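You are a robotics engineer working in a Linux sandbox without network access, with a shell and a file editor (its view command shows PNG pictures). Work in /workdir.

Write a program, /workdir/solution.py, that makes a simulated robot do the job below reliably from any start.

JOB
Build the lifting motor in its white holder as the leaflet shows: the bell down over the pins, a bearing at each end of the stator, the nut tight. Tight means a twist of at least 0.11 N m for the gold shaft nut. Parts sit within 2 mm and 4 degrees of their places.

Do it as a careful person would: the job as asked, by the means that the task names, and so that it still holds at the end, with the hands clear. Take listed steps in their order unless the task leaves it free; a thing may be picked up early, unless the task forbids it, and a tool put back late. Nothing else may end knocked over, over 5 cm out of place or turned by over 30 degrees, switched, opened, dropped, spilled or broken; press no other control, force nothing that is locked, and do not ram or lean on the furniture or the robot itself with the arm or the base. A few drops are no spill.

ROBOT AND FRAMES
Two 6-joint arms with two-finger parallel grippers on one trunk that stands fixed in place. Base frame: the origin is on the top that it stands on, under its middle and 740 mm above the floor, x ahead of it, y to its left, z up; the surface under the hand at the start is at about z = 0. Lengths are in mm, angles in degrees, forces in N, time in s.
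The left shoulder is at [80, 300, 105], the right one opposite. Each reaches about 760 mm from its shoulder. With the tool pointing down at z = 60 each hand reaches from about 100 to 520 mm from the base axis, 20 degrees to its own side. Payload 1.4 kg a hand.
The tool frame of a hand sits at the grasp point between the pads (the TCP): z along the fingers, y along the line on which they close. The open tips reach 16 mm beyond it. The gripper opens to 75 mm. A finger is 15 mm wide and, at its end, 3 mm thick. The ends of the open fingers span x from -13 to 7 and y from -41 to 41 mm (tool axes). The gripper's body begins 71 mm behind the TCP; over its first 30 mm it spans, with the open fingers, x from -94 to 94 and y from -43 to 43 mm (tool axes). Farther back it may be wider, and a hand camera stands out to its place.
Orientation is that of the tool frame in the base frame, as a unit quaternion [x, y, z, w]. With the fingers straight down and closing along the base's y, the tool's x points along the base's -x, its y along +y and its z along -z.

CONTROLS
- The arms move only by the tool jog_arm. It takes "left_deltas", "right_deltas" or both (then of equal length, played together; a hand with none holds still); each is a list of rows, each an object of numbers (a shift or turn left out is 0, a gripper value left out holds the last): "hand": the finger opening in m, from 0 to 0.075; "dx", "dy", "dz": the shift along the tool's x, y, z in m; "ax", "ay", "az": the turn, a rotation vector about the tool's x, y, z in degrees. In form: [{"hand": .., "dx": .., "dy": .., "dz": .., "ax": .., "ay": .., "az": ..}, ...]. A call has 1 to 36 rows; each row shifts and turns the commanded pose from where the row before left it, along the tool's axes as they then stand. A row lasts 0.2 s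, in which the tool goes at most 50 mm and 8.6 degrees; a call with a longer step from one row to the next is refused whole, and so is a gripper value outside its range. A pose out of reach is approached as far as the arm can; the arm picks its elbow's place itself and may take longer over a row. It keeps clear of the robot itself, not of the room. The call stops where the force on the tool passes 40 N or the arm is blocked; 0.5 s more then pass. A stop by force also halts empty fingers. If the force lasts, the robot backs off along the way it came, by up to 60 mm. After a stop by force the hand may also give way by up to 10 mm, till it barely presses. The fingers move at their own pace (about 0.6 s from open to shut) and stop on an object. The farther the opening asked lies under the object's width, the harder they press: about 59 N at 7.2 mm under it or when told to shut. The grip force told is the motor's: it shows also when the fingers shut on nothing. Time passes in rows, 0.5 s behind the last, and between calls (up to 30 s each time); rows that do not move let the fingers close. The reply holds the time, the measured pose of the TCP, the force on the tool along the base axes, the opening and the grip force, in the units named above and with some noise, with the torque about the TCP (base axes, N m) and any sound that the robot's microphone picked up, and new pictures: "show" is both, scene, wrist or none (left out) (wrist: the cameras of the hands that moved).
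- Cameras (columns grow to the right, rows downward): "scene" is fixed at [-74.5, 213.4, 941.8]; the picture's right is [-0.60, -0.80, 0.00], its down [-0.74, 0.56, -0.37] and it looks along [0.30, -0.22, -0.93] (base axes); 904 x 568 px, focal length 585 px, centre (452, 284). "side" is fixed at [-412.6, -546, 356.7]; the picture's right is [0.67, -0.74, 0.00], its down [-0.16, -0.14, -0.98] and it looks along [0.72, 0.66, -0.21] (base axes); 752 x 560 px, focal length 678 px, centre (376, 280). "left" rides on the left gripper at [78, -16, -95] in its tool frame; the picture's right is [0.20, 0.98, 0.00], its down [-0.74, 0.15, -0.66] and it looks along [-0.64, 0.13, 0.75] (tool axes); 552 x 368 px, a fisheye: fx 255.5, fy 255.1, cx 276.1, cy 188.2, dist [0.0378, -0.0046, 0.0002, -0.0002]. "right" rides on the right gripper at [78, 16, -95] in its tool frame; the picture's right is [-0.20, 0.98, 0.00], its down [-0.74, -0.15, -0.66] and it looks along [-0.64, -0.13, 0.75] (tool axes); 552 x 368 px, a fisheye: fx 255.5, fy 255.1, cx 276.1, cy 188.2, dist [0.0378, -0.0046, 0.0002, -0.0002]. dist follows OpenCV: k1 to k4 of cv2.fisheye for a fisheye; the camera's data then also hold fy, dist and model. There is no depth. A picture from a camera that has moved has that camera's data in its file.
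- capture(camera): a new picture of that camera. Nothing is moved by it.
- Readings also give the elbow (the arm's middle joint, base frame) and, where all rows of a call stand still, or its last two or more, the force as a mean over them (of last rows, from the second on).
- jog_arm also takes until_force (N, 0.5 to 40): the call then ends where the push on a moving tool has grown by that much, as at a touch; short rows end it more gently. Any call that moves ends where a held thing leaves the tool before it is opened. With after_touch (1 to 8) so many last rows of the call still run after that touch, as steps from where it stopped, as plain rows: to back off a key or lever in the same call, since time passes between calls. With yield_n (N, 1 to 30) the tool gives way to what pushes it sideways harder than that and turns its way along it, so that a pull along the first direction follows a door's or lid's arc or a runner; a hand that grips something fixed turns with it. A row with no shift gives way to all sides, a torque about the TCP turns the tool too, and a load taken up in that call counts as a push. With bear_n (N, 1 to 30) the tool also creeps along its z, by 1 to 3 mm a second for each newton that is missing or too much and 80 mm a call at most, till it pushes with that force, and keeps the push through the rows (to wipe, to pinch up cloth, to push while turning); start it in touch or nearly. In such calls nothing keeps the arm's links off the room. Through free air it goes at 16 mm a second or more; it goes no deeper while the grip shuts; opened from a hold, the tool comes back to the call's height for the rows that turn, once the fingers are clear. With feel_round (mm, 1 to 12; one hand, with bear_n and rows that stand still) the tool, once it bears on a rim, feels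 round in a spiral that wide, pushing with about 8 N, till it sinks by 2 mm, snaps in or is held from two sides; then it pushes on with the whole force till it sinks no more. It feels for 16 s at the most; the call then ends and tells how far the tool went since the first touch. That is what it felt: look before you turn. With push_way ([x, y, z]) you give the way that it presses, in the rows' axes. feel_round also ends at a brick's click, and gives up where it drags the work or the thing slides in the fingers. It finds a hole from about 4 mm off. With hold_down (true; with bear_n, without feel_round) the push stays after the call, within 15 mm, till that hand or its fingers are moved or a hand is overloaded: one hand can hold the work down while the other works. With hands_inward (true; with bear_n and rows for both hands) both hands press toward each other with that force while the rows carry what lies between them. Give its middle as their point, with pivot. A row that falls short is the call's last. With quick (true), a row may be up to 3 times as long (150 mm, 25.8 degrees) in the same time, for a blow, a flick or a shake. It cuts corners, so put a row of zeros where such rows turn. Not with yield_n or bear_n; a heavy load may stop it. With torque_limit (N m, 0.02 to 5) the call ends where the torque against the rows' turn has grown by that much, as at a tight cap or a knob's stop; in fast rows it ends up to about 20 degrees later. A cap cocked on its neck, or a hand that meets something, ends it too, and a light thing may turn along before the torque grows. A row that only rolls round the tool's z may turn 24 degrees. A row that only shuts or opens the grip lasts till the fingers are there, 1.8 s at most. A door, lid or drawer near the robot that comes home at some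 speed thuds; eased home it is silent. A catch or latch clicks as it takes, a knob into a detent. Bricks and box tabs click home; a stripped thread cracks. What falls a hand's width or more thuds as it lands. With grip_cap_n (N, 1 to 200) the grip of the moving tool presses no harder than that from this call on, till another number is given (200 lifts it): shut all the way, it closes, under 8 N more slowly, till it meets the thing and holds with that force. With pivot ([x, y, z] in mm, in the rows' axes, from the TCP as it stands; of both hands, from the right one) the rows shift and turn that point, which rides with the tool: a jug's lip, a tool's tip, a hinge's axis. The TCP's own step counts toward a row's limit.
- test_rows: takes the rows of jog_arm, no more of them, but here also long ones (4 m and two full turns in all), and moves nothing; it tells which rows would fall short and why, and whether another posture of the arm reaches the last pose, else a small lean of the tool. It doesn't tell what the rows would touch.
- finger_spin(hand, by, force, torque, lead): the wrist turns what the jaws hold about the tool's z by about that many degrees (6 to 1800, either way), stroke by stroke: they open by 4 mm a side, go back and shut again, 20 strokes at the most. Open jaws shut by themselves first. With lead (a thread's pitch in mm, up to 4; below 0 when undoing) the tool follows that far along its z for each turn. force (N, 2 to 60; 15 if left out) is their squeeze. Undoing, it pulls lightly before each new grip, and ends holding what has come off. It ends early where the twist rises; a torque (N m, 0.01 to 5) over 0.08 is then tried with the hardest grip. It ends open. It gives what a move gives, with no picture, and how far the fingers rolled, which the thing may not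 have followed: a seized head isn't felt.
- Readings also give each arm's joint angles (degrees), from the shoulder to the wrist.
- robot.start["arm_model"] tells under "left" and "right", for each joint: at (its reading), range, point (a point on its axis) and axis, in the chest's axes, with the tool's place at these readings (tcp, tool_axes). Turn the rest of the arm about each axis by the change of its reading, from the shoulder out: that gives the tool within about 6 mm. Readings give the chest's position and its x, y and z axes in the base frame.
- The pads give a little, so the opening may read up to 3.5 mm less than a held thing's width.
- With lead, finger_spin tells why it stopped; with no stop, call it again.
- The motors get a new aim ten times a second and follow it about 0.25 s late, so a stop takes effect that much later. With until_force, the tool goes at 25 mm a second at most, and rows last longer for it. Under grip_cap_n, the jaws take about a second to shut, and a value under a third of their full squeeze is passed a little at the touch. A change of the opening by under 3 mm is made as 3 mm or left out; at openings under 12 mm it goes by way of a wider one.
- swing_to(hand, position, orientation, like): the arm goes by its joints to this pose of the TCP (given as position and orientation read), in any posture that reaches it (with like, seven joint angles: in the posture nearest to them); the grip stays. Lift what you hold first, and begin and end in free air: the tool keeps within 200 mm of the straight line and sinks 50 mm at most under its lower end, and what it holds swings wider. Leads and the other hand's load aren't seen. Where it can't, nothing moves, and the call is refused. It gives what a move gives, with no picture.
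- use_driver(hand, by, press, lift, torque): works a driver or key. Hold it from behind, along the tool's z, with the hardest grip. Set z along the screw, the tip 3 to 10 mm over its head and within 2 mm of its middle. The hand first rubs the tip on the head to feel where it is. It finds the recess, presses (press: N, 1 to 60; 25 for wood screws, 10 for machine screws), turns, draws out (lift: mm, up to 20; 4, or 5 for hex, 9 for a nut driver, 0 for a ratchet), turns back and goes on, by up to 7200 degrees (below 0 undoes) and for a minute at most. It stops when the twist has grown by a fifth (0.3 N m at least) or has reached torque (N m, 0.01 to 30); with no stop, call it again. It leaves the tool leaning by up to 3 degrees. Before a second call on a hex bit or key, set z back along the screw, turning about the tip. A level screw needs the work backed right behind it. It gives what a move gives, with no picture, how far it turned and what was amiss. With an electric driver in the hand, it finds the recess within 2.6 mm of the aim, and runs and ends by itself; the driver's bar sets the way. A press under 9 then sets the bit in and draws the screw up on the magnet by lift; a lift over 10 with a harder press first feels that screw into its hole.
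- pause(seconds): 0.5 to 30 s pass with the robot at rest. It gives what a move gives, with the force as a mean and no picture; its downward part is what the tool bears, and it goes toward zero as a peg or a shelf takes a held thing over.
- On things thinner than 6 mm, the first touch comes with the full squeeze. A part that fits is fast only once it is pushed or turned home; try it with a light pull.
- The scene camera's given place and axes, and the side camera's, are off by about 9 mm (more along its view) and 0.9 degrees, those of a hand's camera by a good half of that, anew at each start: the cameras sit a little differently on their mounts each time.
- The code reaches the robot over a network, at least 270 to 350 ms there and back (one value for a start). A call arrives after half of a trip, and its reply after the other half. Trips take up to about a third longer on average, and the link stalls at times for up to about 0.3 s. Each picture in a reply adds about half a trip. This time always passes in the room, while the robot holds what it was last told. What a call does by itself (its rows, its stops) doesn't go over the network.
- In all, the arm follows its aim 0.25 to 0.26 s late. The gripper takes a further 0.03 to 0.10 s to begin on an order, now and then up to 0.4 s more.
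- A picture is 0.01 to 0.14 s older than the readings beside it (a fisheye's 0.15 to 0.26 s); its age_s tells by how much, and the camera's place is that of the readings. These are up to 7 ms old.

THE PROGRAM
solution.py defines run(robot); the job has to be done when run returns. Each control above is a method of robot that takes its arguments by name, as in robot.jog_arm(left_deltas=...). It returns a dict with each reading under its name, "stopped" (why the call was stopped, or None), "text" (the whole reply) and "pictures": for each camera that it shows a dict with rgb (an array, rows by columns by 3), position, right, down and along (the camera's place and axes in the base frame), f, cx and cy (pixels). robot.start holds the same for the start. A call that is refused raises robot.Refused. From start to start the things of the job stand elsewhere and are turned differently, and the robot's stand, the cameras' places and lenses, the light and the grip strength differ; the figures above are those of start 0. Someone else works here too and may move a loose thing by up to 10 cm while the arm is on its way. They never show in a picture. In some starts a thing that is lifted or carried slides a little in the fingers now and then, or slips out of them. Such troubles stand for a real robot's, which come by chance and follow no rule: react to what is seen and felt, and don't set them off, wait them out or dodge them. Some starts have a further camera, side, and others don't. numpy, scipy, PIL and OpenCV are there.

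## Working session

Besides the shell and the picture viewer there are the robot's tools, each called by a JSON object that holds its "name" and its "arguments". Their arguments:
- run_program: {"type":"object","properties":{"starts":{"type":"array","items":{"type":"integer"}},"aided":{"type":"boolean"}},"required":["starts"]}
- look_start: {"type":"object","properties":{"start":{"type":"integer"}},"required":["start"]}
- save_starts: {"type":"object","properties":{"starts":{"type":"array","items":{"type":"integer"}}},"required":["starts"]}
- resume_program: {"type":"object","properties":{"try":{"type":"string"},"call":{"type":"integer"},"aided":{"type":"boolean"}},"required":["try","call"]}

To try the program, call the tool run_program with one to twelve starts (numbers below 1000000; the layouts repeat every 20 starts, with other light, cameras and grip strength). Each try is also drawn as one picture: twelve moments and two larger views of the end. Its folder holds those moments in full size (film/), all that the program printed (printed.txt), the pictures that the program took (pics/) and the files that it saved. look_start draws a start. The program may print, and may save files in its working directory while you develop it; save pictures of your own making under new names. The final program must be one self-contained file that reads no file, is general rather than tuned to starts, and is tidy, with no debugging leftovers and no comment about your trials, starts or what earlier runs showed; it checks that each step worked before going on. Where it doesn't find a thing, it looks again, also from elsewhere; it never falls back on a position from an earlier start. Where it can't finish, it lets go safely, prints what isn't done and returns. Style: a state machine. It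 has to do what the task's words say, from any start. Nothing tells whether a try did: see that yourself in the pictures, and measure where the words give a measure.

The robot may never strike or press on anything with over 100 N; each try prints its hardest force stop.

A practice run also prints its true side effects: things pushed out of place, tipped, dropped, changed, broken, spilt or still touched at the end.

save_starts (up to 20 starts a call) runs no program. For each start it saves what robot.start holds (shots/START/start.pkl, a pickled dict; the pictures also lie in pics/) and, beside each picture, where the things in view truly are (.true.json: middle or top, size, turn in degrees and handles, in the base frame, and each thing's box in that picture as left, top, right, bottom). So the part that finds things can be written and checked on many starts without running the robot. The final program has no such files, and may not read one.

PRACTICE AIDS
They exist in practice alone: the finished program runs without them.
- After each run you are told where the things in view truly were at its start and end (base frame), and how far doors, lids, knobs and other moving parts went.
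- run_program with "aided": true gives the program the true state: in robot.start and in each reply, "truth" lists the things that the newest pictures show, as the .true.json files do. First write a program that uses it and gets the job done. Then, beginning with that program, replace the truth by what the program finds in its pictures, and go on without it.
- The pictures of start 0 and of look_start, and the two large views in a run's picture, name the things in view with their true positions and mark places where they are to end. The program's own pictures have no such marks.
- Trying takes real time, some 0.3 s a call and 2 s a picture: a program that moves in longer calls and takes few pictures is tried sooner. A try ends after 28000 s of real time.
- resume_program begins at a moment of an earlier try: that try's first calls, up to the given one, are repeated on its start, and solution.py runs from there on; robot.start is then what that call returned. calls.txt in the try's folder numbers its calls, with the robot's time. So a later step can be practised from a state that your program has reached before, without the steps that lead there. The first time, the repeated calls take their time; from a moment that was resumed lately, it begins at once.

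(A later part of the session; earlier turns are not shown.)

{"name": "run_program", "arguments": {"starts": [152,153,154,155,156,157,158,159,160,161,162,163], "aided": false}}

```text
start 152: the program ran to its end; ended at 744 s after 426 calls; force stops 0; side effects: none; picture: runs/039_start152/film.png
truly, at the start (base frame, mm): red motor bell middle [159.0, 87.0, 24.0], turned -51.0 degrees; ball bearing middle [393.0, 178.0, 24.0], turned -58.0 degrees; wound stator middle [239.0, -201.0, 16.0], turned 168.0 degrees; ball bearing middle [446.0, 93.0, 24.0], turned -58.0 degrees; gold shaft nut middle [419.0, 136.0, 28.0], turned 122.0 degrees; leaflet middle [501.0, -203.0, 133.0], turned -86.0 degrees; bearing peg board middle [419.0, 136.0, 13.0], turned -58.0 degrees; green cell middle [284.0, -461.0, 41.0], turned 90.0 degrees; spring clamp middle [531.0, 439.0, 13.0], turned 125.0 degrees; green cell middle [284.0, -507.0, 41.0], turned 90.0 degrees; wooden cell rack middle [284.0, -530.0, 15.0], turned -90.0 degrees; green cell middle [284.0, -553.0, 41.0], turned 90.0 degrees; green cell middle [284.0, -599.0, 41.0], turned 90.0 degrees
truly, at the end (base frame, mm): red motor bell middle [234.0, -60.0, 32.0], turned -44.0 degrees; ball bearing middle [234.0, -60.0, 43.0], turned -127.0 degrees; wound stator middle [235.0, -60.0, 31.0], turned 173.0 degrees; ball bearing middle [234.0, -60.0, 19.0], turned -171.0 degrees; gold shaft nut middle [234.0, -60.0, 56.0], turned 122.0 degrees; green cell middle [284.0, -461.0, 41.0], turned 90.0 degrees; green cell middle [284.0, -507.0, 41.0], turned 90.0 degrees; green cell middle [284.0, -553.0, 41.0], turned 90.0 degrees; wooden cell rack middle [284.0, -530.0, 15.0], turned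 -90.0 degrees; silver thumb nut middle [204.0, -595.0, 8.0], turned 90.0 degrees; green cell middle [284.0, -599.0, 41.0], turned 90.0 degrees; bearing peg board middle [419.0, 136.0, 13.0], turned -58.0 degrees; spring clamp middle [531.0, 439.0, 13.0], turned 125.0 degrees; leaflet middle [501.0, -203.0, 133.0], turned -86.0 degrees; leaflet middle [538.0, -730.0, 133.0], turned -90.0 degrees
lift: the bell slipped out of the fingers
lower: the stator slipped out of the fingers
The nut takes a twist of 0.25 N m.
The motor is built and the nut is tight.

start 153: the program ran to its end; ended at 750 s after 421 calls; force stops 0; side effects: none; picture: runs/039_start153/film.png
truly, at the start (base frame, mm): red motor bell middle [241.0, -9.0, 24.0], turned -116.0 degrees; ball bearing middle [269.0, 198.0, 24.0], turned -120.0 degrees; wound stator middle [345.0, -227.0, 16.0], turned -76.0 degrees; ball bearing middle [219.0, 111.0, 24.0], turned -120.0 degrees; gold shaft nut middle [244.0, 154.0, 28.0], turned 60.0 degrees; leaflet middle [564.0, -272.0, 133.0], turned -74.0 degrees; bearing peg board middle [244.0, 154.0, 13.0], turned -120.0 degrees; spring clamp middle [581.0, 389.0, 13.0], turned 125.0 degrees; green cell middle [334.0, -511.0, 41.0], turned 90.0 degrees; green cell middle [334.0, -557.0, 41.0], turned 90.0 degrees; wooden cell rack middle [334.0, -580.0, 15.0], turned -90.0 degrees; green cell middle [334.0, -603.0, 41.0], turned 90.0 degrees; green cell middle [334.0, -649.0, 41.0], turned 90.0 degrees; silver thumb nut middle [254.0, -645.0, 8.0], turned 90.0 degrees
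truly, at the end (base frame, mm): red motor bell middle [284.0, -110.0, 32.0], turned -164.0 degrees; ball bearing middle [284.0, -110.0, 43.0], turned -158.0 degrees; wound stator middle [283.0, -110.0, 31.0], turned -105.0 degrees; ball bearing middle [284.0, -110.0, 19.0], turned 116.0 degrees; gold shaft nut middle [284.0, -110.0, 56.0], turned 13.0 degrees; green cell middle [334.0, -511.0, 41.0], turned 90.0 degrees; green cell middle [334.0, -557.0, 41.0], turned 90.0 degrees; bearing peg board middle [244.0, 154.0, 13.0], turned -120.0 degrees; wooden cell rack middle [334.0, -580.0, 15.0], turned -90.0 degrees; green cell middle [334.0, -603.0, 41.0], turned 90.0 degrees; silver thumb nut middle [254.0, -645.0, 8.0], turned 90.0 degrees; green cell middle [334.0, -649.0, 41.0], turned 90.0 degrees; spring clamp middle [581.0, 389.0, 13.0], turned 125.0 degrees; white pack shell middle [299.0, -780.0, 49.0], turned -90.0 degrees; leaflet middle [564.0, -272.0, 133.0], turned -74.0 degrees
The nut takes a twist of 0.28 N m.
The motor is built and the nut is tight.

start 154: the program ran to its end; ended at 690 s after 395 calls; force stops 0; side effects: none; picture: runs/039_start154/film.png
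truly, at the start (base frame, mm): red motor bell middle [206.0, 138.0, 24.0], turned -20.0 degrees; ball bearing middle [429.0, 263.0, 24.0], turned -122.0 degrees; wound stator middle [199.0, -169.0, 16.0], turned -14.0 degrees; ball bearing middle [376.0, 178.0, 24.0], turned -122.0 degrees; gold shaft nut middle [403.0, 220.0, 28.0], turned 58.0 degrees; bearing peg board middle [403.0, 220.0, 13.0], turned -122.0 degrees; green cell middle [284.0, -411.0, 41.0], turned 90.0 degrees; green cell middle [284.0, -457.0, 41.0], turned 90.0 degrees; wooden cell rack middle [284.0, -480.0, 15.0], turned -90.0 degrees; green cell middle [284.0, -503.0, 41.0], turned 90.0 degrees; leaflet middle [466.0, -113.0, 133.0], turned -82.0 degrees; spring clamp middle [531.0, 489.0, 13.0], turned 125.0 degrees; green cell middle [284.0, -549.0, 41.0], turned 90.0 degrees; silver thumb nut middle [204.0, -545.0, 8.0], turned 90.0 degrees; white pack shell middle [249.0, -680.0, 49.0], turned -90.0 degrees; leaflet middle [538.0, -680.0, 133.0], turned -90.0 degrees
truly, at the end (base frame, mm): red motor bell middle [234.0, -10.0, 32.0], turned -44.0 degrees; ball bearing middle [234.0, -10.0, 43.0], turned 165.0 degrees; wound stator middle [234.0, -10.0, 31.0], turned -12.0 degrees; ball bearing middle [234.0, -10.0, 19.0], turned 124.0 degrees; gold shaft nut middle [234.0, -10.0, 56.0], turned 34.0 degrees; green cell middle [284.0, -411.0, 41.0], turned 90.0 degrees; green cell middle [284.0, -457.0, 41.0], turned 90.0 degrees; green cell middle [284.0, -503.0, 41.0], turned 90.0 degrees; wooden cell rack middle [284.0, -480.0, 15.0], turned -90.0 degrees; silver thumb nut middle [204.0, -545.0, 8.0], turned 90.0 degrees; bearing peg board middle [403.0, 220.0, 13.0], turned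 -122.0 degrees; white pack shell middle [249.0, -680.0, 49.0], turned -90.0 degrees; spring clamp middle [531.0, 489.0, 13.0], turned 125.0 degrees; leaflet middle [466.0, -113.0, 133.0], turned -82.0 degrees; leaflet middle [538.0, -680.0, 133.0], turned -90.0 degrees
The nut takes a twist of 0.29 N m.
The motor is built and the nut is tight.

start 155: the program ran to its end; ended at 775 s after 415 calls; force stops 0; side effects: none; picture: runs/039_start155/film.png
truly, at the start (base frame, mm): red motor bell middle [94.0, 69.0, 24.0], turned 40.0 degrees; ball bearing middle [311.0, 198.0, 24.0], turned -78.0 degrees; wound stator middle [238.0, -139.0, 16.0], turned -123.0 degrees; ball bearing middle [332.0, 100.0, 24.0], turned -78.0 degrees; gold shaft nut middle [321.0, 149.0, 28.0], turned 102.0 degrees; green cell middle [284.0, -361.0, 41.0], turned 90.0 degrees; green cell middle [284.0, -407.0, 41.0], turned 90.0 degrees; bearing peg board middle [321.0, 149.0, 13.0], turned -78.0 degrees; wooden cell rack middle [284.0, -430.0, 15.0], turned -90.0 degrees; green cell middle [284.0, -453.0, 41.0], turned 90.0 degrees; green cell middle [284.0, -499.0, 41.0], turned 90.0 degrees; spring clamp middle [531.0, 539.0, 13.0], turned 125.0 degrees; silver thumb nut middle [204.0, -495.0, 8.0], turned 90.0 degrees; leaflet middle [559.0, 3.0, 133.0], turned -88.0 degrees; leaflet middle [538.0, -630.0, 133.0], turned -90.0 degrees; white pack shell middle [249.0, -630.0, 49.0], turned -90.0 degrees
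truly, at the end (base frame, mm): red motor bell middle [234.0, 40.0, 32.0], turned 16.0 degrees; ball bearing middle [234.0, 40.0, 43.0], turned -133.0 degrees; wound stator middle [234.0, 41.0, 31.0], turned -156.0 degrees; ball bearing middle [234.0, 40.0, 19.0], turned -113.0 degrees; gold shaft nut middle [234.0, 40.0, 56.0], turned 118.0 degrees; green cell middle [284.0, -361.0, 41.0], turned 90.0 degrees; green cell middle [284.0, -407.0, 41.0], turned 90.0 degrees; green cell middle [284.0, -453.0, 41.0], turned 90.0 degrees; wooden cell rack middle [284.0, -430.0, 15.0], turned -90.0 degrees; green cell middle [284.0, -499.0, 41.0], turned 90.0 degrees; silver thumb nut middle [204.0, -495.0, 8.0], turned 90.0 degrees; white pack shell middle [249.0, -630.0, 49.0], turned -90.0 degrees; bearing peg board middle [321.0, 149.0, 13.0], turned -78.0 degrees; spring clamp middle [531.0, 539.0, 13.0], turned 125.0 degrees; leaflet middle [538.0, -630.0, 133.0], turned -90.0 degrees
The nut takes a twist of 0.31 N m.
The motor is built and the nut is tight.

start 156: the program ran to its end; ended at 756 s after 401 calls; force stops 0; side effects: none; picture: runs/039_start156/film.png
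truly, at the start (base frame, mm): red motor bell middle [116.0, -3.0, 24.0], turned -12.0 degrees; ball bearing middle [389.0, 192.0, 24.0], turned -87.0 degrees; wound stator middle [78.0, -85.0, 16.0], turned -170.0 degrees; ball bearing middle [395.0, 92.0, 24.0], turned -87.0 degrees; gold shaft nut middle [392.0, 142.0, 28.0], turned 93.0 degrees; green cell middle [284.0, -411.0, 41.0], turned 90.0 degrees; bearing peg board middle [392.0, 142.0, 13.0], turned -87.0 degrees; green cell middle [284.0, -457.0, 41.0], turned 90.0 degrees; leaflet middle [565.0, -128.0, 133.0], turned -86.0 degrees; wooden cell rack middle [284.0, -480.0, 15.0], turned -90.0 degrees; green cell middle [284.0, -503.0, 41.0], turned 90.0 degrees; spring clamp middle [531.0, 489.0, 13.0], turned 125.0 degrees; green cell middle [284.0, -549.0, 41.0], turned 90.0 degrees; silver thumb nut middle [204.0, -545.0, 8.0], turned 90.0 degrees; leaflet middle [538.0, -680.0, 133.0], turned -90.0 degrees; white pack shell middle [249.0, -680.0, 49.0], turned -90.0 degrees
truly, at the end (base frame, mm): red motor bell middle [234.0, -10.0, 32.0], turned -44.0 degrees; ball bearing middle [234.0, -10.0, 43.0], turned -153.0 degrees; wound stator middle [234.0, -11.0, 31.0], turned -153.0 degrees; ball bearing middle [234.0, -10.0, 19.0], turned -33.0 degrees; gold shaft nut middle [234.0, -10.0, 56.0], turned 36.0 degrees; green cell middle [284.0, -411.0, 41.0], turned 90.0 degrees; green cell middle [284.0, -457.0, 41.0], turned 90.0 degrees; green cell middle [284.0, -503.0, 41.0], turned 90.0 degrees; wooden cell rack middle [284.0, -480.0, 15.0], turned -90.0 degrees; green cell middle [284.0, -549.0, 41.0], turned 90.0 degrees; silver thumb nut middle [204.0, -545.0, 8.0], turned 90.0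 degrees; white pack shell middle [249.0, -680.0, 49.0], turned -90.0 degrees; spring clamp middle [531.0, 489.0, 13.0], turned 125.0 degrees; bearing peg board middle [392.0, 142.0, 13.0], turned -87.0 degrees; leaflet middle [538.0, -680.0, 133.0], turned -90.0 degrees; leaflet middle [565.0, -128.0, 133.0], turned -86.0 degrees
The nut takes a twist of 0.36 N m.
The motor is built and the nut is tight.

start 157: the program ran to its end; ended at 770 s after 414 calls; force stops 0; side effects: none; picture: runs/039_start157/film.png
truly, at the start (base frame, mm): red motor bell middle [125.0, 53.0, 24.0], turned 148.0 degrees; ball bearing middle [370.0, 83.0, 24.0], turned -110.0 degrees; wound stator middle [77.0, -141.0, 16.0], turned 128.0 degrees; ball bearing middle [336.0, -11.0, 24.0], turned -110.0 degrees; gold shaft nut middle [353.0, 36.0, 28.0], turned 70.0 degrees; spring clamp middle [531.0, 389.0, 13.0], turned 125.0 degrees; leaflet middle [581.0, -129.0, 133.0], turned -91.0 degrees; green cell middle [284.0, -511.0, 41.0], turned 90.0 degrees; bearing peg board middle [353.0, 36.0, 13.0], turned -110.0 degrees; green cell middle [284.0, -557.0, 41.0], turned 90.0 degrees; wooden cell rack middle [284.0, -580.0, 15.0], turned -90.0 degrees; green cell middle [284.0, -603.0, 41.0], turned 90.0 degrees; green cell middle [284.0, -649.0, 41.0], turned 90.0 degrees; silver thumb nut middle [204.0, -645.0, 8.0], turned 90.0 degrees
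truly, at the end (base frame, mm): red motor bell middle [234.0, -110.0, 32.0], turned 136.0 degrees; ball bearing middle [234.0, -110.0, 43.0], turned 135.0 degrees; wound stator middle [234.0, -110.0, 31.0], turned 138.0 degrees; ball bearing middle [234.0, -110.0, 19.0], turned -128.0 degrees; gold shaft nut middle [234.0, -110.0, 56.0], turned 100.0 degrees; green cell middle [284.0, -511.0, 41.0], turned 90.0 degrees; green cell middle [284.0, -557.0, 41.0], turned 90.0 degrees; wooden cell rack middle [284.0, -580.0, 15.0], turned -90.0 degrees; green cell middle [284.0, -603.0, 41.0], turned 90.0 degrees; silver thumb nut middle [204.0, -645.0, 8.0], turned 90.0 degrees; green cell middle [284.0, -649.0, 41.0], turned 90.0 degrees; bearing peg board middle [353.0, 36.0, 13.0], turned -110.0 degrees; spring clamp middle [531.0, 389.0, 13.0], turned 125.0 degrees; white pack shell middle [249.0, -780.0, 49.0], turned -90.0 degrees
The nut takes a twist of 0.34 N m.
The motor is built and the nut is tight.

start 158: the program ran to its end; ended at 679 s after 362 calls; force stops 0; side effects: none; picture: runs/039_start158/film.png
truly, at the start (base frame, mm): red motor bell middle [258.0, 139.0, 24.0], turned -83.0 degrees; ball bearing middle [313.0, 318.0, 24.0], turned -110.0 degrees; wound stator middle [122.0, -105.0, 16.0], turned -3.0 degrees; ball bearing middle [279.0, 224.0, 24.0], turned -110.0 degrees; gold shaft nut middle [296.0, 271.0, 28.0], turned 70.0 degrees; bearing peg board middle [296.0, 271.0, 13.0], turned -110.0 degrees; green cell middle [334.0, -411.0, 41.0], turned 90.0 degrees; leaflet middle [500.0, -145.0, 133.0], turned -83.0 degrees; green cell middle [334.0, -457.0, 41.0], turned 90.0 degrees; wooden cell rack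 middle [334.0, -480.0, 15.0], turned -90.0 degrees; green cell middle [334.0, -503.0, 41.0], turned 90.0 degrees; green cell middle [334.0, -549.0, 41.0], turned 90.0 degrees; spring clamp middle [581.0, 489.0, 13.0], turned 125.0 degrees; silver thumb nut middle [254.0, -545.0, 8.0], turned 90.0 degrees; white pack shell middle [299.0, -680.0, 49.0], turned -90.0 degrees; leaflet middle [588.0, -680.0, 133.0], turned -90.0 degrees
truly, at the end (base frame, mm): red motor bell middle [284.0, -10.0, 32.0], turned -104.0 degrees; ball bearing middle [284.0, -10.0, 43.0], turned -177.0 degrees; wound stator middle [284.0, -9.0, 31.0], turned -21.0 degrees; ball bearing middle [284.0, -10.0, 19.0], turned -162.0 degrees; gold shaft nut middle [284.0, -10.0, 56.0], turned 63.0 degrees; green cell middle [334.0, -411.0, 41.0], turned 90.0 degrees; green cell middle [334.0, -457.0, 41.0], turned 90.0 degrees; green cell middle [334.0, -503.0, 41.0], turned 90.0 degrees; wooden cell rack middle [334.0, -480.0, 15.0], turned -90.0 degrees; bearing peg board middle [295.0, 271.0, 13.0], turned -110.0 degrees; silver thumb nut middle [254.0, -545.0, 8.0], turned 90.0 degrees; green cell middle [334.0, -549.0, 41.0], turned 90.0 degrees; white pack shell middle [299.0, -680.0, 49.0], turned -90.0 degrees; leaflet middle [500.0, -145.0, 133.0], turned -83.0 degrees
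The nut takes a twist of 0.33 N m.
The motor is built and the nut is tight.

start 159: the program ran to its end; ended at 679 s after 379 calls; force stops 0; side effects: none; picture: runs/039_start159/film.png
truly, at the start (base frame, mm): red motor bell middle [222.0, 96.0, 24.0], turned 135.0 degrees; ball bearing middle [346.0, 260.0, 24.0], turned -105.0 degrees; wound stator middle [142.0, -184.0, 16.0], turned -125.0 degrees; ball bearing middle [320.0, 164.0, 24.0], turned -105.0 degrees; gold shaft nut middle [333.0, 212.0, 28.0], turned 75.0 degrees; bearing peg board middle [333.0, 212.0, 13.0], turned -105.0 degrees; green cell middle [334.0, -411.0, 41.0], turned 90.0 degrees; green cell middle [334.0, -457.0, 41.0], turned 90.0 degrees; wooden cell rack middle [334.0, -480.0, 15.0], turned -90.0 degrees; green cell middle [334.0, -503.0, 41.0], turned 90.0 degrees; green cell middle [334.0, -549.0, 41.0], turned 90.0 degrees; spring clamp middle [581.0, 489.0, 13.0], turned 125.0 degrees; silver thumb nut middle [254.0, -545.0, 8.0], turned 90.0 degrees; leaflet middle [550.0, 22.0, 133.0], turned -100.0 degrees; white pack shell middle [299.0, -680.0, 49.0], turned -90.0 degrees; leaflet middle [588.0, -680.0, 133.0], turned -90.0 degrees
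truly, at the end (base frame, mm): red motor bell middle [284.0, -10.0, 32.0], turned 136.0 degrees; ball bearing middle [284.0, -10.0, 43.0], turned -165.0 degrees; wound stator middle [284.0, -10.0, 31.0], turned -26.0 degrees; ball bearing middle [284.0, -10.0, 19.0], turned -147.0 degrees; gold shaft nut middle [284.0, -10.0, 56.0], turned 80.0 degrees; green cell middle [334.0, -411.0, 41.0], turned 90.0 degrees; green cell middle [334.0, -457.0, 41.0], turned 90.0 degrees; green cell middle [334.0, -503.0, 41.0], turned 90.0 degrees; wooden cell rack middle [334.0, -480.0, 15.0], turned -90.0 degrees; silver thumb nut middle [254.0, -545.0, 8.0], turned 90.0 degrees; green cell middle [334.0, -549.0, 41.0], turned 90.0 degrees; bearing peg board middle [333.0, 212.0, 13.0], turned -105.0 degrees; white pack shell middle [299.0, -680.0, 49.0], turned -90.0 degrees; spring clamp middle [581.0, 489.0, 13.0], turned 125.0 degrees
The nut takes a twist of 0.27 N m.
The motor is built and the nut is tight.

start 160: the program ran to its end; ended at 668 s after 365 calls; force stops 0; side effects: none; picture: runs/039_start160/film.png
truly, at the start (base frame, mm): red motor bell middle [126.0, 89.0, 24.0], turned 170.0 degrees; ball bearing middle [300.0, 207.0, 24.0], turned -81.0 degrees; wound stator middle [239.0, -194.0, 16.0], turned 83.0 degrees; ball bearing middle [317.0, 108.0, 24.0], turned -81.0 degrees; gold shaft nut middle [308.0, 158.0, 28.0], turned 99.0 degrees; leaflet middle [531.0, -169.0, 133.0], turned -105.0 degrees; bearing peg board middle [308.0, 158.0, 13.0], turned -81.0 degrees; spring clamp middle [531.0, 439.0, 13.0], turned 125.0 degrees; green cell middle [284.0, -461.0, 41.0], turned 90.0 degrees; green cell middle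 [284.0, -507.0, 41.0], turned 90.0 degrees; wooden cell rack middle [284.0, -530.0, 15.0], turned -90.0 degrees; green cell middle [284.0, -553.0, 41.0], turned 90.0 degrees; green cell middle [284.0, -599.0, 41.0], turned 90.0 degrees; silver thumb nut middle [204.0, -595.0, 8.0], turned 90.0 degrees
truly, at the end (base frame, mm): red motor bell middle [234.0, -60.0, 32.0], turned 136.0 degrees; ball bearing middle [234.0, -60.0, 43.0], turned -149.0 degrees; wound stator middle [234.0, -59.0, 31.0], turned 93.0 degrees; ball bearing middle [234.0, -60.0, 19.0], turned -123.0 degrees; gold shaft nut middle [234.0, -60.0, 56.0], turned 108.0 degrees; green cell middle [284.0, -461.0, 41.0], turned 90.0 degrees; green cell middle [284.0, -507.0, 41.0], turned 90.0 degrees; green cell middle [284.0, -553.0, 41.0], turned 90.0 degrees; wooden cell rack middle [284.0, -530.0, 15.0], turned -90.0 degrees; green cell middle [284.0, -599.0, 41.0], turned 90.0 degrees; bearing peg board middle [309.0, 158.0, 13.0], turned -80.0 degrees; spring clamp middle [531.0, 439.0, 13.0], turned 125.0 degrees; leaflet middle [531.0, -169.0, 133.0], turned -105.0 degrees
The nut takes a twist of 0.31 N m.
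The motor is built and the nut is tight.

start 161: the program ran to its end; ended at 715 s after 411 calls; force stops 0; side effects: none; picture: runs/039_start161/film.png
truly, at the start (base frame, mm): red motor bell middle [93.0, 73.0, 24.0], turned -113.0 degrees; ball bearing middle [190.0, 231.0, 24.0], turned -98.0 degrees; wound stator middle [208.0, -164.0, 16.0], turned 92.0 degrees; ball bearing middle [177.0, 132.0, 24.0], turned -98.0 degrees; gold shaft nut middle [184.0, 182.0, 28.0], turned 82.0 degrees; green cell middle [234.0, -461.0, 41.0], turned 90.0 degrees; green cell middle [234.0, -507.0, 41.0], turned 90.0 degrees; green cell middle [234.0, -553.0, 41.0], turned 90.0 degrees; wooden cell rack middle [234.0, -530.0, 15.0], turned -90.0 degrees; green cell middle [234.0, -599.0, 41.0], turned 90.0 degrees; silver thumb nut middle [154.0, -595.0, 8.0], turned 90.0 degrees; spring clamp middle [481.0, 439.0, 13.0], turned 125.0 degrees; bearing peg board middle [184.0, 182.0, 13.0], turned -98.0 degrees; leaflet middle [354.0, -211.0, 133.0], turned -92.0 degrees; white pack shell middle [199.0, -730.0, 49.0], turned -90.0 degrees; leaflet middle [488.0, -730.0, 133.0], turned -90.0 degrees
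truly, at the end (base frame, mm): red motor bell middle [184.0, -60.0, 32.0], turned -164.0 degrees; ball bearing middle [184.0, -60.0, 43.0], turned -98.0 degrees; wound stator middle [184.0, -61.0, 31.0], turned 23.0 degrees; ball bearing middle [184.0, -60.0, 19.0], turned -126.0 degrees; gold shaft nut middle [184.0, -60.0, 56.0], turned 110.0 degrees; green cell middle [234.0, -461.0, 41.0], turned 90.0 degrees; green cell middle [234.0, -507.0, 41.0], turned 90.0 degrees; green cell middle [234.0, -553.0, 41.0], turned 90.0 degrees; wooden cell rack middle [234.0, -530.0, 15.0], turned -90.0 degrees; green cell middle [234.0, -599.0, 41.0], turned 90.0 degrees; silver thumb nut middle [154.0, -595.0, 8.0], turned 90.0 degrees; bearing peg board middle [183.0, 182.0, 13.0], turned -98.0 degrees; leaflet middle [354.0, -211.0, 133.0], turned -92.0 degrees; spring clamp middle [481.0, 439.0, 13.0], turned 125.0 degrees; white pack shell middle [199.0, -730.0, 49.0], turned -90.0 degrees; leaflet middle [488.0, -730.0, 133.0], turned -90.0 degrees
The nut takes a twist of 0.32 N m.
The motor is built and the nut is tight.

start 162: the program ran to its end; ended at 730 s after 405 calls; force stops 0; side effects: none; picture: runs/039_start162/film.png
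truly, at the start (base frame, mm): red motor bell middle [179.0, 102.0, 24.0], turned -45.0 degrees; ball bearing middle [373.0, 274.0, 24.0], turned -80.0 degrees; wound stator middle [344.0, -200.0, 16.0], turned 129.0 degrees; ball bearing middle [390.0, 175.0, 24.0], turned -80.0 degrees; gold shaft nut middle [382.0, 224.0, 28.0], turned 100.0 degrees; bearing peg board middle [382.0, 224.0, 13.0], turned -80.0 degrees; green cell middle [334.0, -411.0, 41.0], turned 90.0 degrees; green cell middle [334.0, -457.0, 41.0], turned 90.0 degrees; wooden cell rack middle [334.0, -480.0, 15.0], turned -90.0 degrees; green cell middle [334.0, -503.0, 41.0], turned 90.0 degrees; green cell middle [334.0, -549.0, 41.0], turned 90.0 degrees; spring clamp middle [581.0, 489.0, 13.0], turned 125.0 degrees; silver thumb nut middle [254.0, -545.0, 8.0], turned 90.0 degrees; leaflet middle [605.0, 62.0, 133.0], turned -84.0 degrees; white pack shell middle [299.0, -680.0, 49.0], turned -90.0 degrees; leaflet middle [588.0, -680.0, 133.0], turned -90.0 degrees
truly, at the end (base frame, mm): red motor bell middle [284.0, -10.0, 32.0], turned -44.0 degrees; ball bearing middle [284.0, -10.0, 43.0], turned -156.0 degrees; wound stator middle [284.0, -10.0, 31.0], turned 143.0 degrees; ball bearing middle [284.0, -10.0, 19.0], turned -133.0 degrees; gold shaft nut middle [284.0, -10.0, 56.0], turned 95.0 degrees; green cell middle [334.0, -411.0, 41.0], turned 90.0 degrees; green cell middle [334.0, -457.0, 41.0], turned 90.0 degrees; green cell middle [334.0, -503.0, 41.0], turned 90.0 degrees; wooden cell rack middle [334.0, -480.0, 15.0], turned -90.0 degrees; silver thumb nut middle [254.0, -545.0, 8.0], turned 90.0 degrees; green cell middle [334.0, -549.0, 41.0], turned 90.0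 degrees; bearing peg board middle [382.0, 224.0, 13.0], turned -80.0 degrees; white pack shell middle [299.0, -680.0, 49.0], turned -90.0 degrees; spring clamp middle [581.0, 489.0, 13.0], turned 125.0 degrees; leaflet middle [588.0, -680.0, 133.0], turned -90.0 degrees
The nut takes a twist of 0.25 N m.
The motor is built and the nut is tight.

start 163: the program ran to its end; ended at 690 s after 370 calls; force stops 0; side effects: none; picture: runs/039_start163/film.png
truly, at the start (base frame, mm): red motor bell middle [118.0, -67.0, 24.0], turned 41.0 degrees; ball bearing middle [114.0, 119.0, 24.0], turned -57.0 degrees; wound stator middle [287.0, -134.0, 16.0], turned -45.0 degrees; ball bearing middle [169.0, 35.0, 24.0], turned -57.0 degrees; gold shaft nut middle [141.0, 77.0, 28.0], turned 123.0 degrees; leaflet middle [515.0, -238.0, 133.0], turned -95.0 degrees; spring clamp middle [481.0, 339.0, 13.0], turned 125.0 degrees; green cell middle [234.0, -561.0, 41.0], turned 90.0 degrees; bearing peg board middle [141.0, 77.0, 13.0], turned -57.0 degrees; green cell middle [234.0, -607.0, 41.0], turned 90.0 degrees; wooden cell rack middle [234.0, -630.0, 15.0], turned -90.0 degrees; green cell middle [234.0, -653.0, 41.0], turned 90.0 degrees; green cell middle [234.0, -699.0, 41.0], turned 90.0 degrees
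truly, at the end (base frame, mm): red motor bell middle [184.0, -160.0, 32.0], turned 76.0 degrees; ball bearing middle [184.0, -160.0, 43.0], turned -170.0 degrees; wound stator middle [184.0, -160.0, 31.0], turned -89.0 degrees; ball bearing middle [184.0, -160.0, 19.0], turned -135.0 degrees; gold shaft nut middle [184.0, -160.0, 56.0], turned 144.0 degrees; green cell middle [234.0, -561.0, 41.0], turned 90.0 degrees; green cell middle [234.0, -607.0, 41.0], turned 90.0 degrees; wooden cell rack middle [234.0, -630.0, 15.0], turned -90.0 degrees; green cell middle [234.0, -653.0, 41.0], turned 90.0 degrees; spring clamp middle [481.0, 339.0, 13.0], turned 125.0 degrees; bearing peg board middle [141.0, 77.0, 13.0], turned -56.0 degrees; green cell middle [234.0, -699.0, 41.0], turned 90.0 degrees; silver thumb nut middle [154.0, -695.0, 8.0], turned 90.0 degrees; leaflet middle [515.0, -238.0, 133.0], turned -95.0 degrees; white pack shell middle [199.0, -830.0, 49.0], turned -90.0 degrees
The nut takes a twist of 0.34 N m.
The motor is built and the nut is tight.
```

View /workdir/runs/039_start152/film.png

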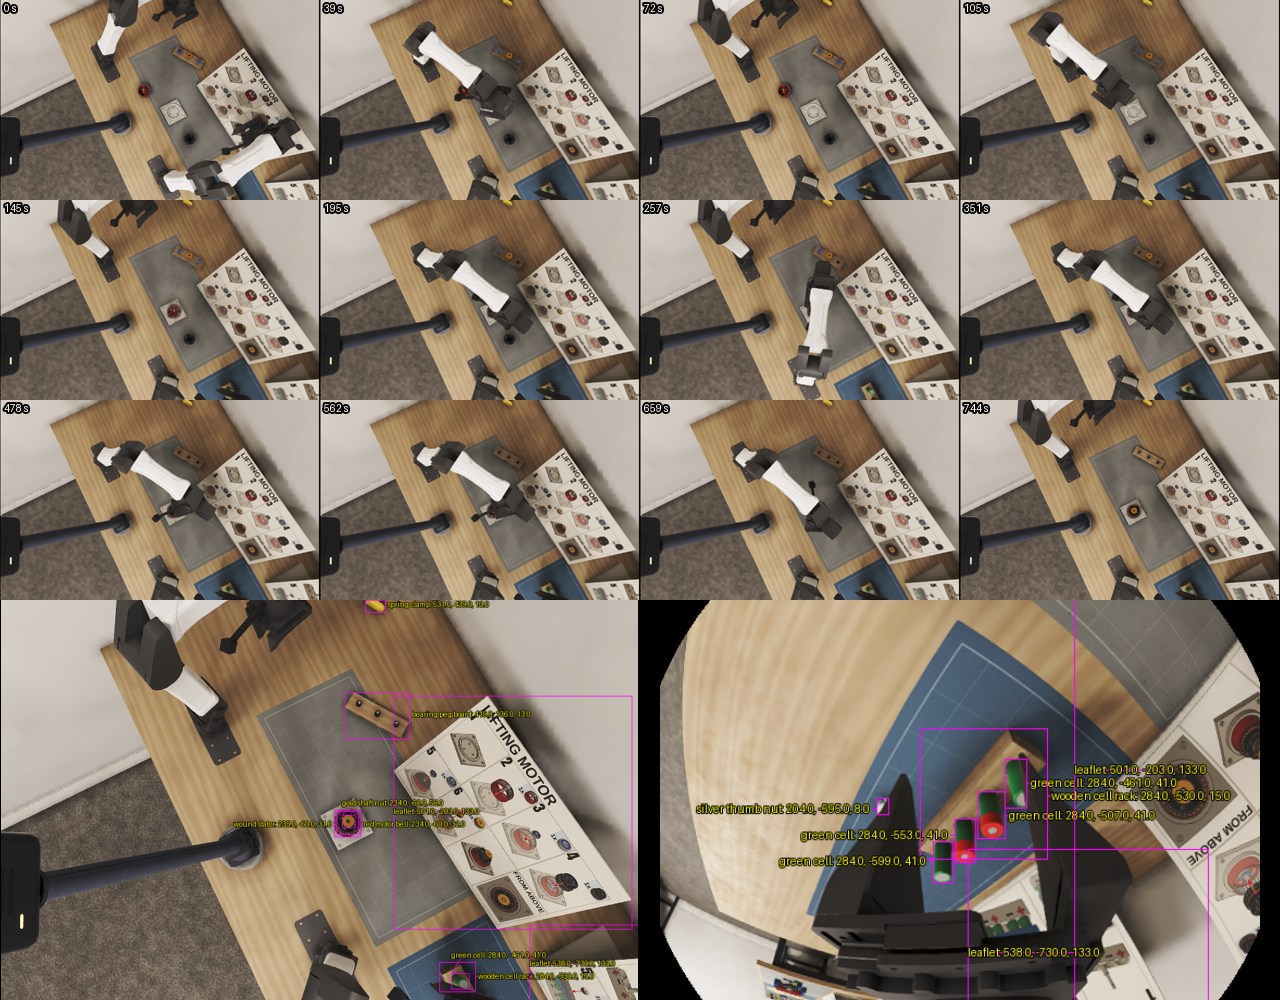

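```bash
cd /workdir && md5sum solution.py && ls runs/039_start152 && cat runs/039_start152/printed.txt && echo ---- && grep -n -i -E "thud|left the tool|slip|sound" runs/039_start152/calls.txt | head -20; echo ----; for d in runs/038_* runs/039_*; do echo "$d: $(tr '\n' '|' < $d/printed.txt)"; done
```

```text
f3634aa4a1bb1338da2c483a51cb2336  solution.py
calls.txt
film
film.png
pics
printed.txt
solution.py
lift: the bell slipped out of the fingers
lower: the stator slipped out of the fingers
The nut takes a twist of 0.25 N m.
The motor is built and the nut is tight.
----
----
runs/038_start140: The nut takes a twist of 0.27 N m.|The motor is built and the nut is tight.|
runs/038_start141: The nut takes a twist of 0.29 N m.|The motor is built and the nut is tight.|
runs/038_start142: The nut takes a twist of 0.27 N m.|The motor is built and the nut is tight.|
runs/038_start143: The nut takes a twist of 0.34 N m.|The motor is built and the nut is tight.|
runs/038_start144: The nut takes a twist of 0.28 N m.|The motor is built and the nut is tight.|
runs/038_start145: The nut takes a twist of 0.39 N m.|The motor is built and the nut is tight.|
runs/038_start146: The nut takes a twist of 0.30 N m.|The motor is built and the nut is tight.|
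runs/038_start147: The nut takes a twist of 0.23 N m.|The motor is built and the nut is tight.|
runs/038_start148: The nut takes a twist of 0.25 N m.|The motor is built and the nut is tight.|
runs/038_start149: The nut takes a twist of 0.26 N m.|The motor is built and the nut is tight.|
runs/038_start150: The nut takes a twist of 0.29 N m.|The motor is built and the nut is tight.|
runs/038_start151: The nut takes a twist of 0.29 N m.|The motor is built and the nut is tight.|
runs/039_start152: lift: the bell slipped out of the fingers|lower: the stator slipped out of the fingers|The nut takes a twist of 0.25 N m.|The motor is built and the nut is tight.|
runs/039_start153: The nut takes a twist of 0.28 N m.|The motor is built and the nut is tight.|
runs/039_start154: The nut takes a twist of 0.29 N m.|The motor is built and the nut is tight.|
runs/039_start155: The nut takes a twist of 0.31 N m.|The motor is built and the nut is tight.|
runs/039_start156: The nut takes a twist of 0.36 N m.|The motor is built and the nut is tight.|
runs/039_start157: The nut takes a twist of 0.34 N m.|The motor is built and the nut is tight.|
runs/039_start158: The nut takes a twist of 0.33 N m.|The motor is built and the nut is tight.|
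runs/039_start159: The nut takes a twist of 0.27 N m.|The motor is built and the nut is tight.|
runs/039_start160: The nut takes a twist of 0.31 N m.|The motor is built and the nut is tight.|
runs/039_start161: The nut takes a twist of 0.32 N m.|The motor is built and the nut is tight.|
runs/039_start162: The nut takes a twist of 0.25 N m.|The motor is built and the nut is tight.|
runs/039_start163: The nut takes a twist of 0.34 N m.|The motor is built and the nut is tight.|
```

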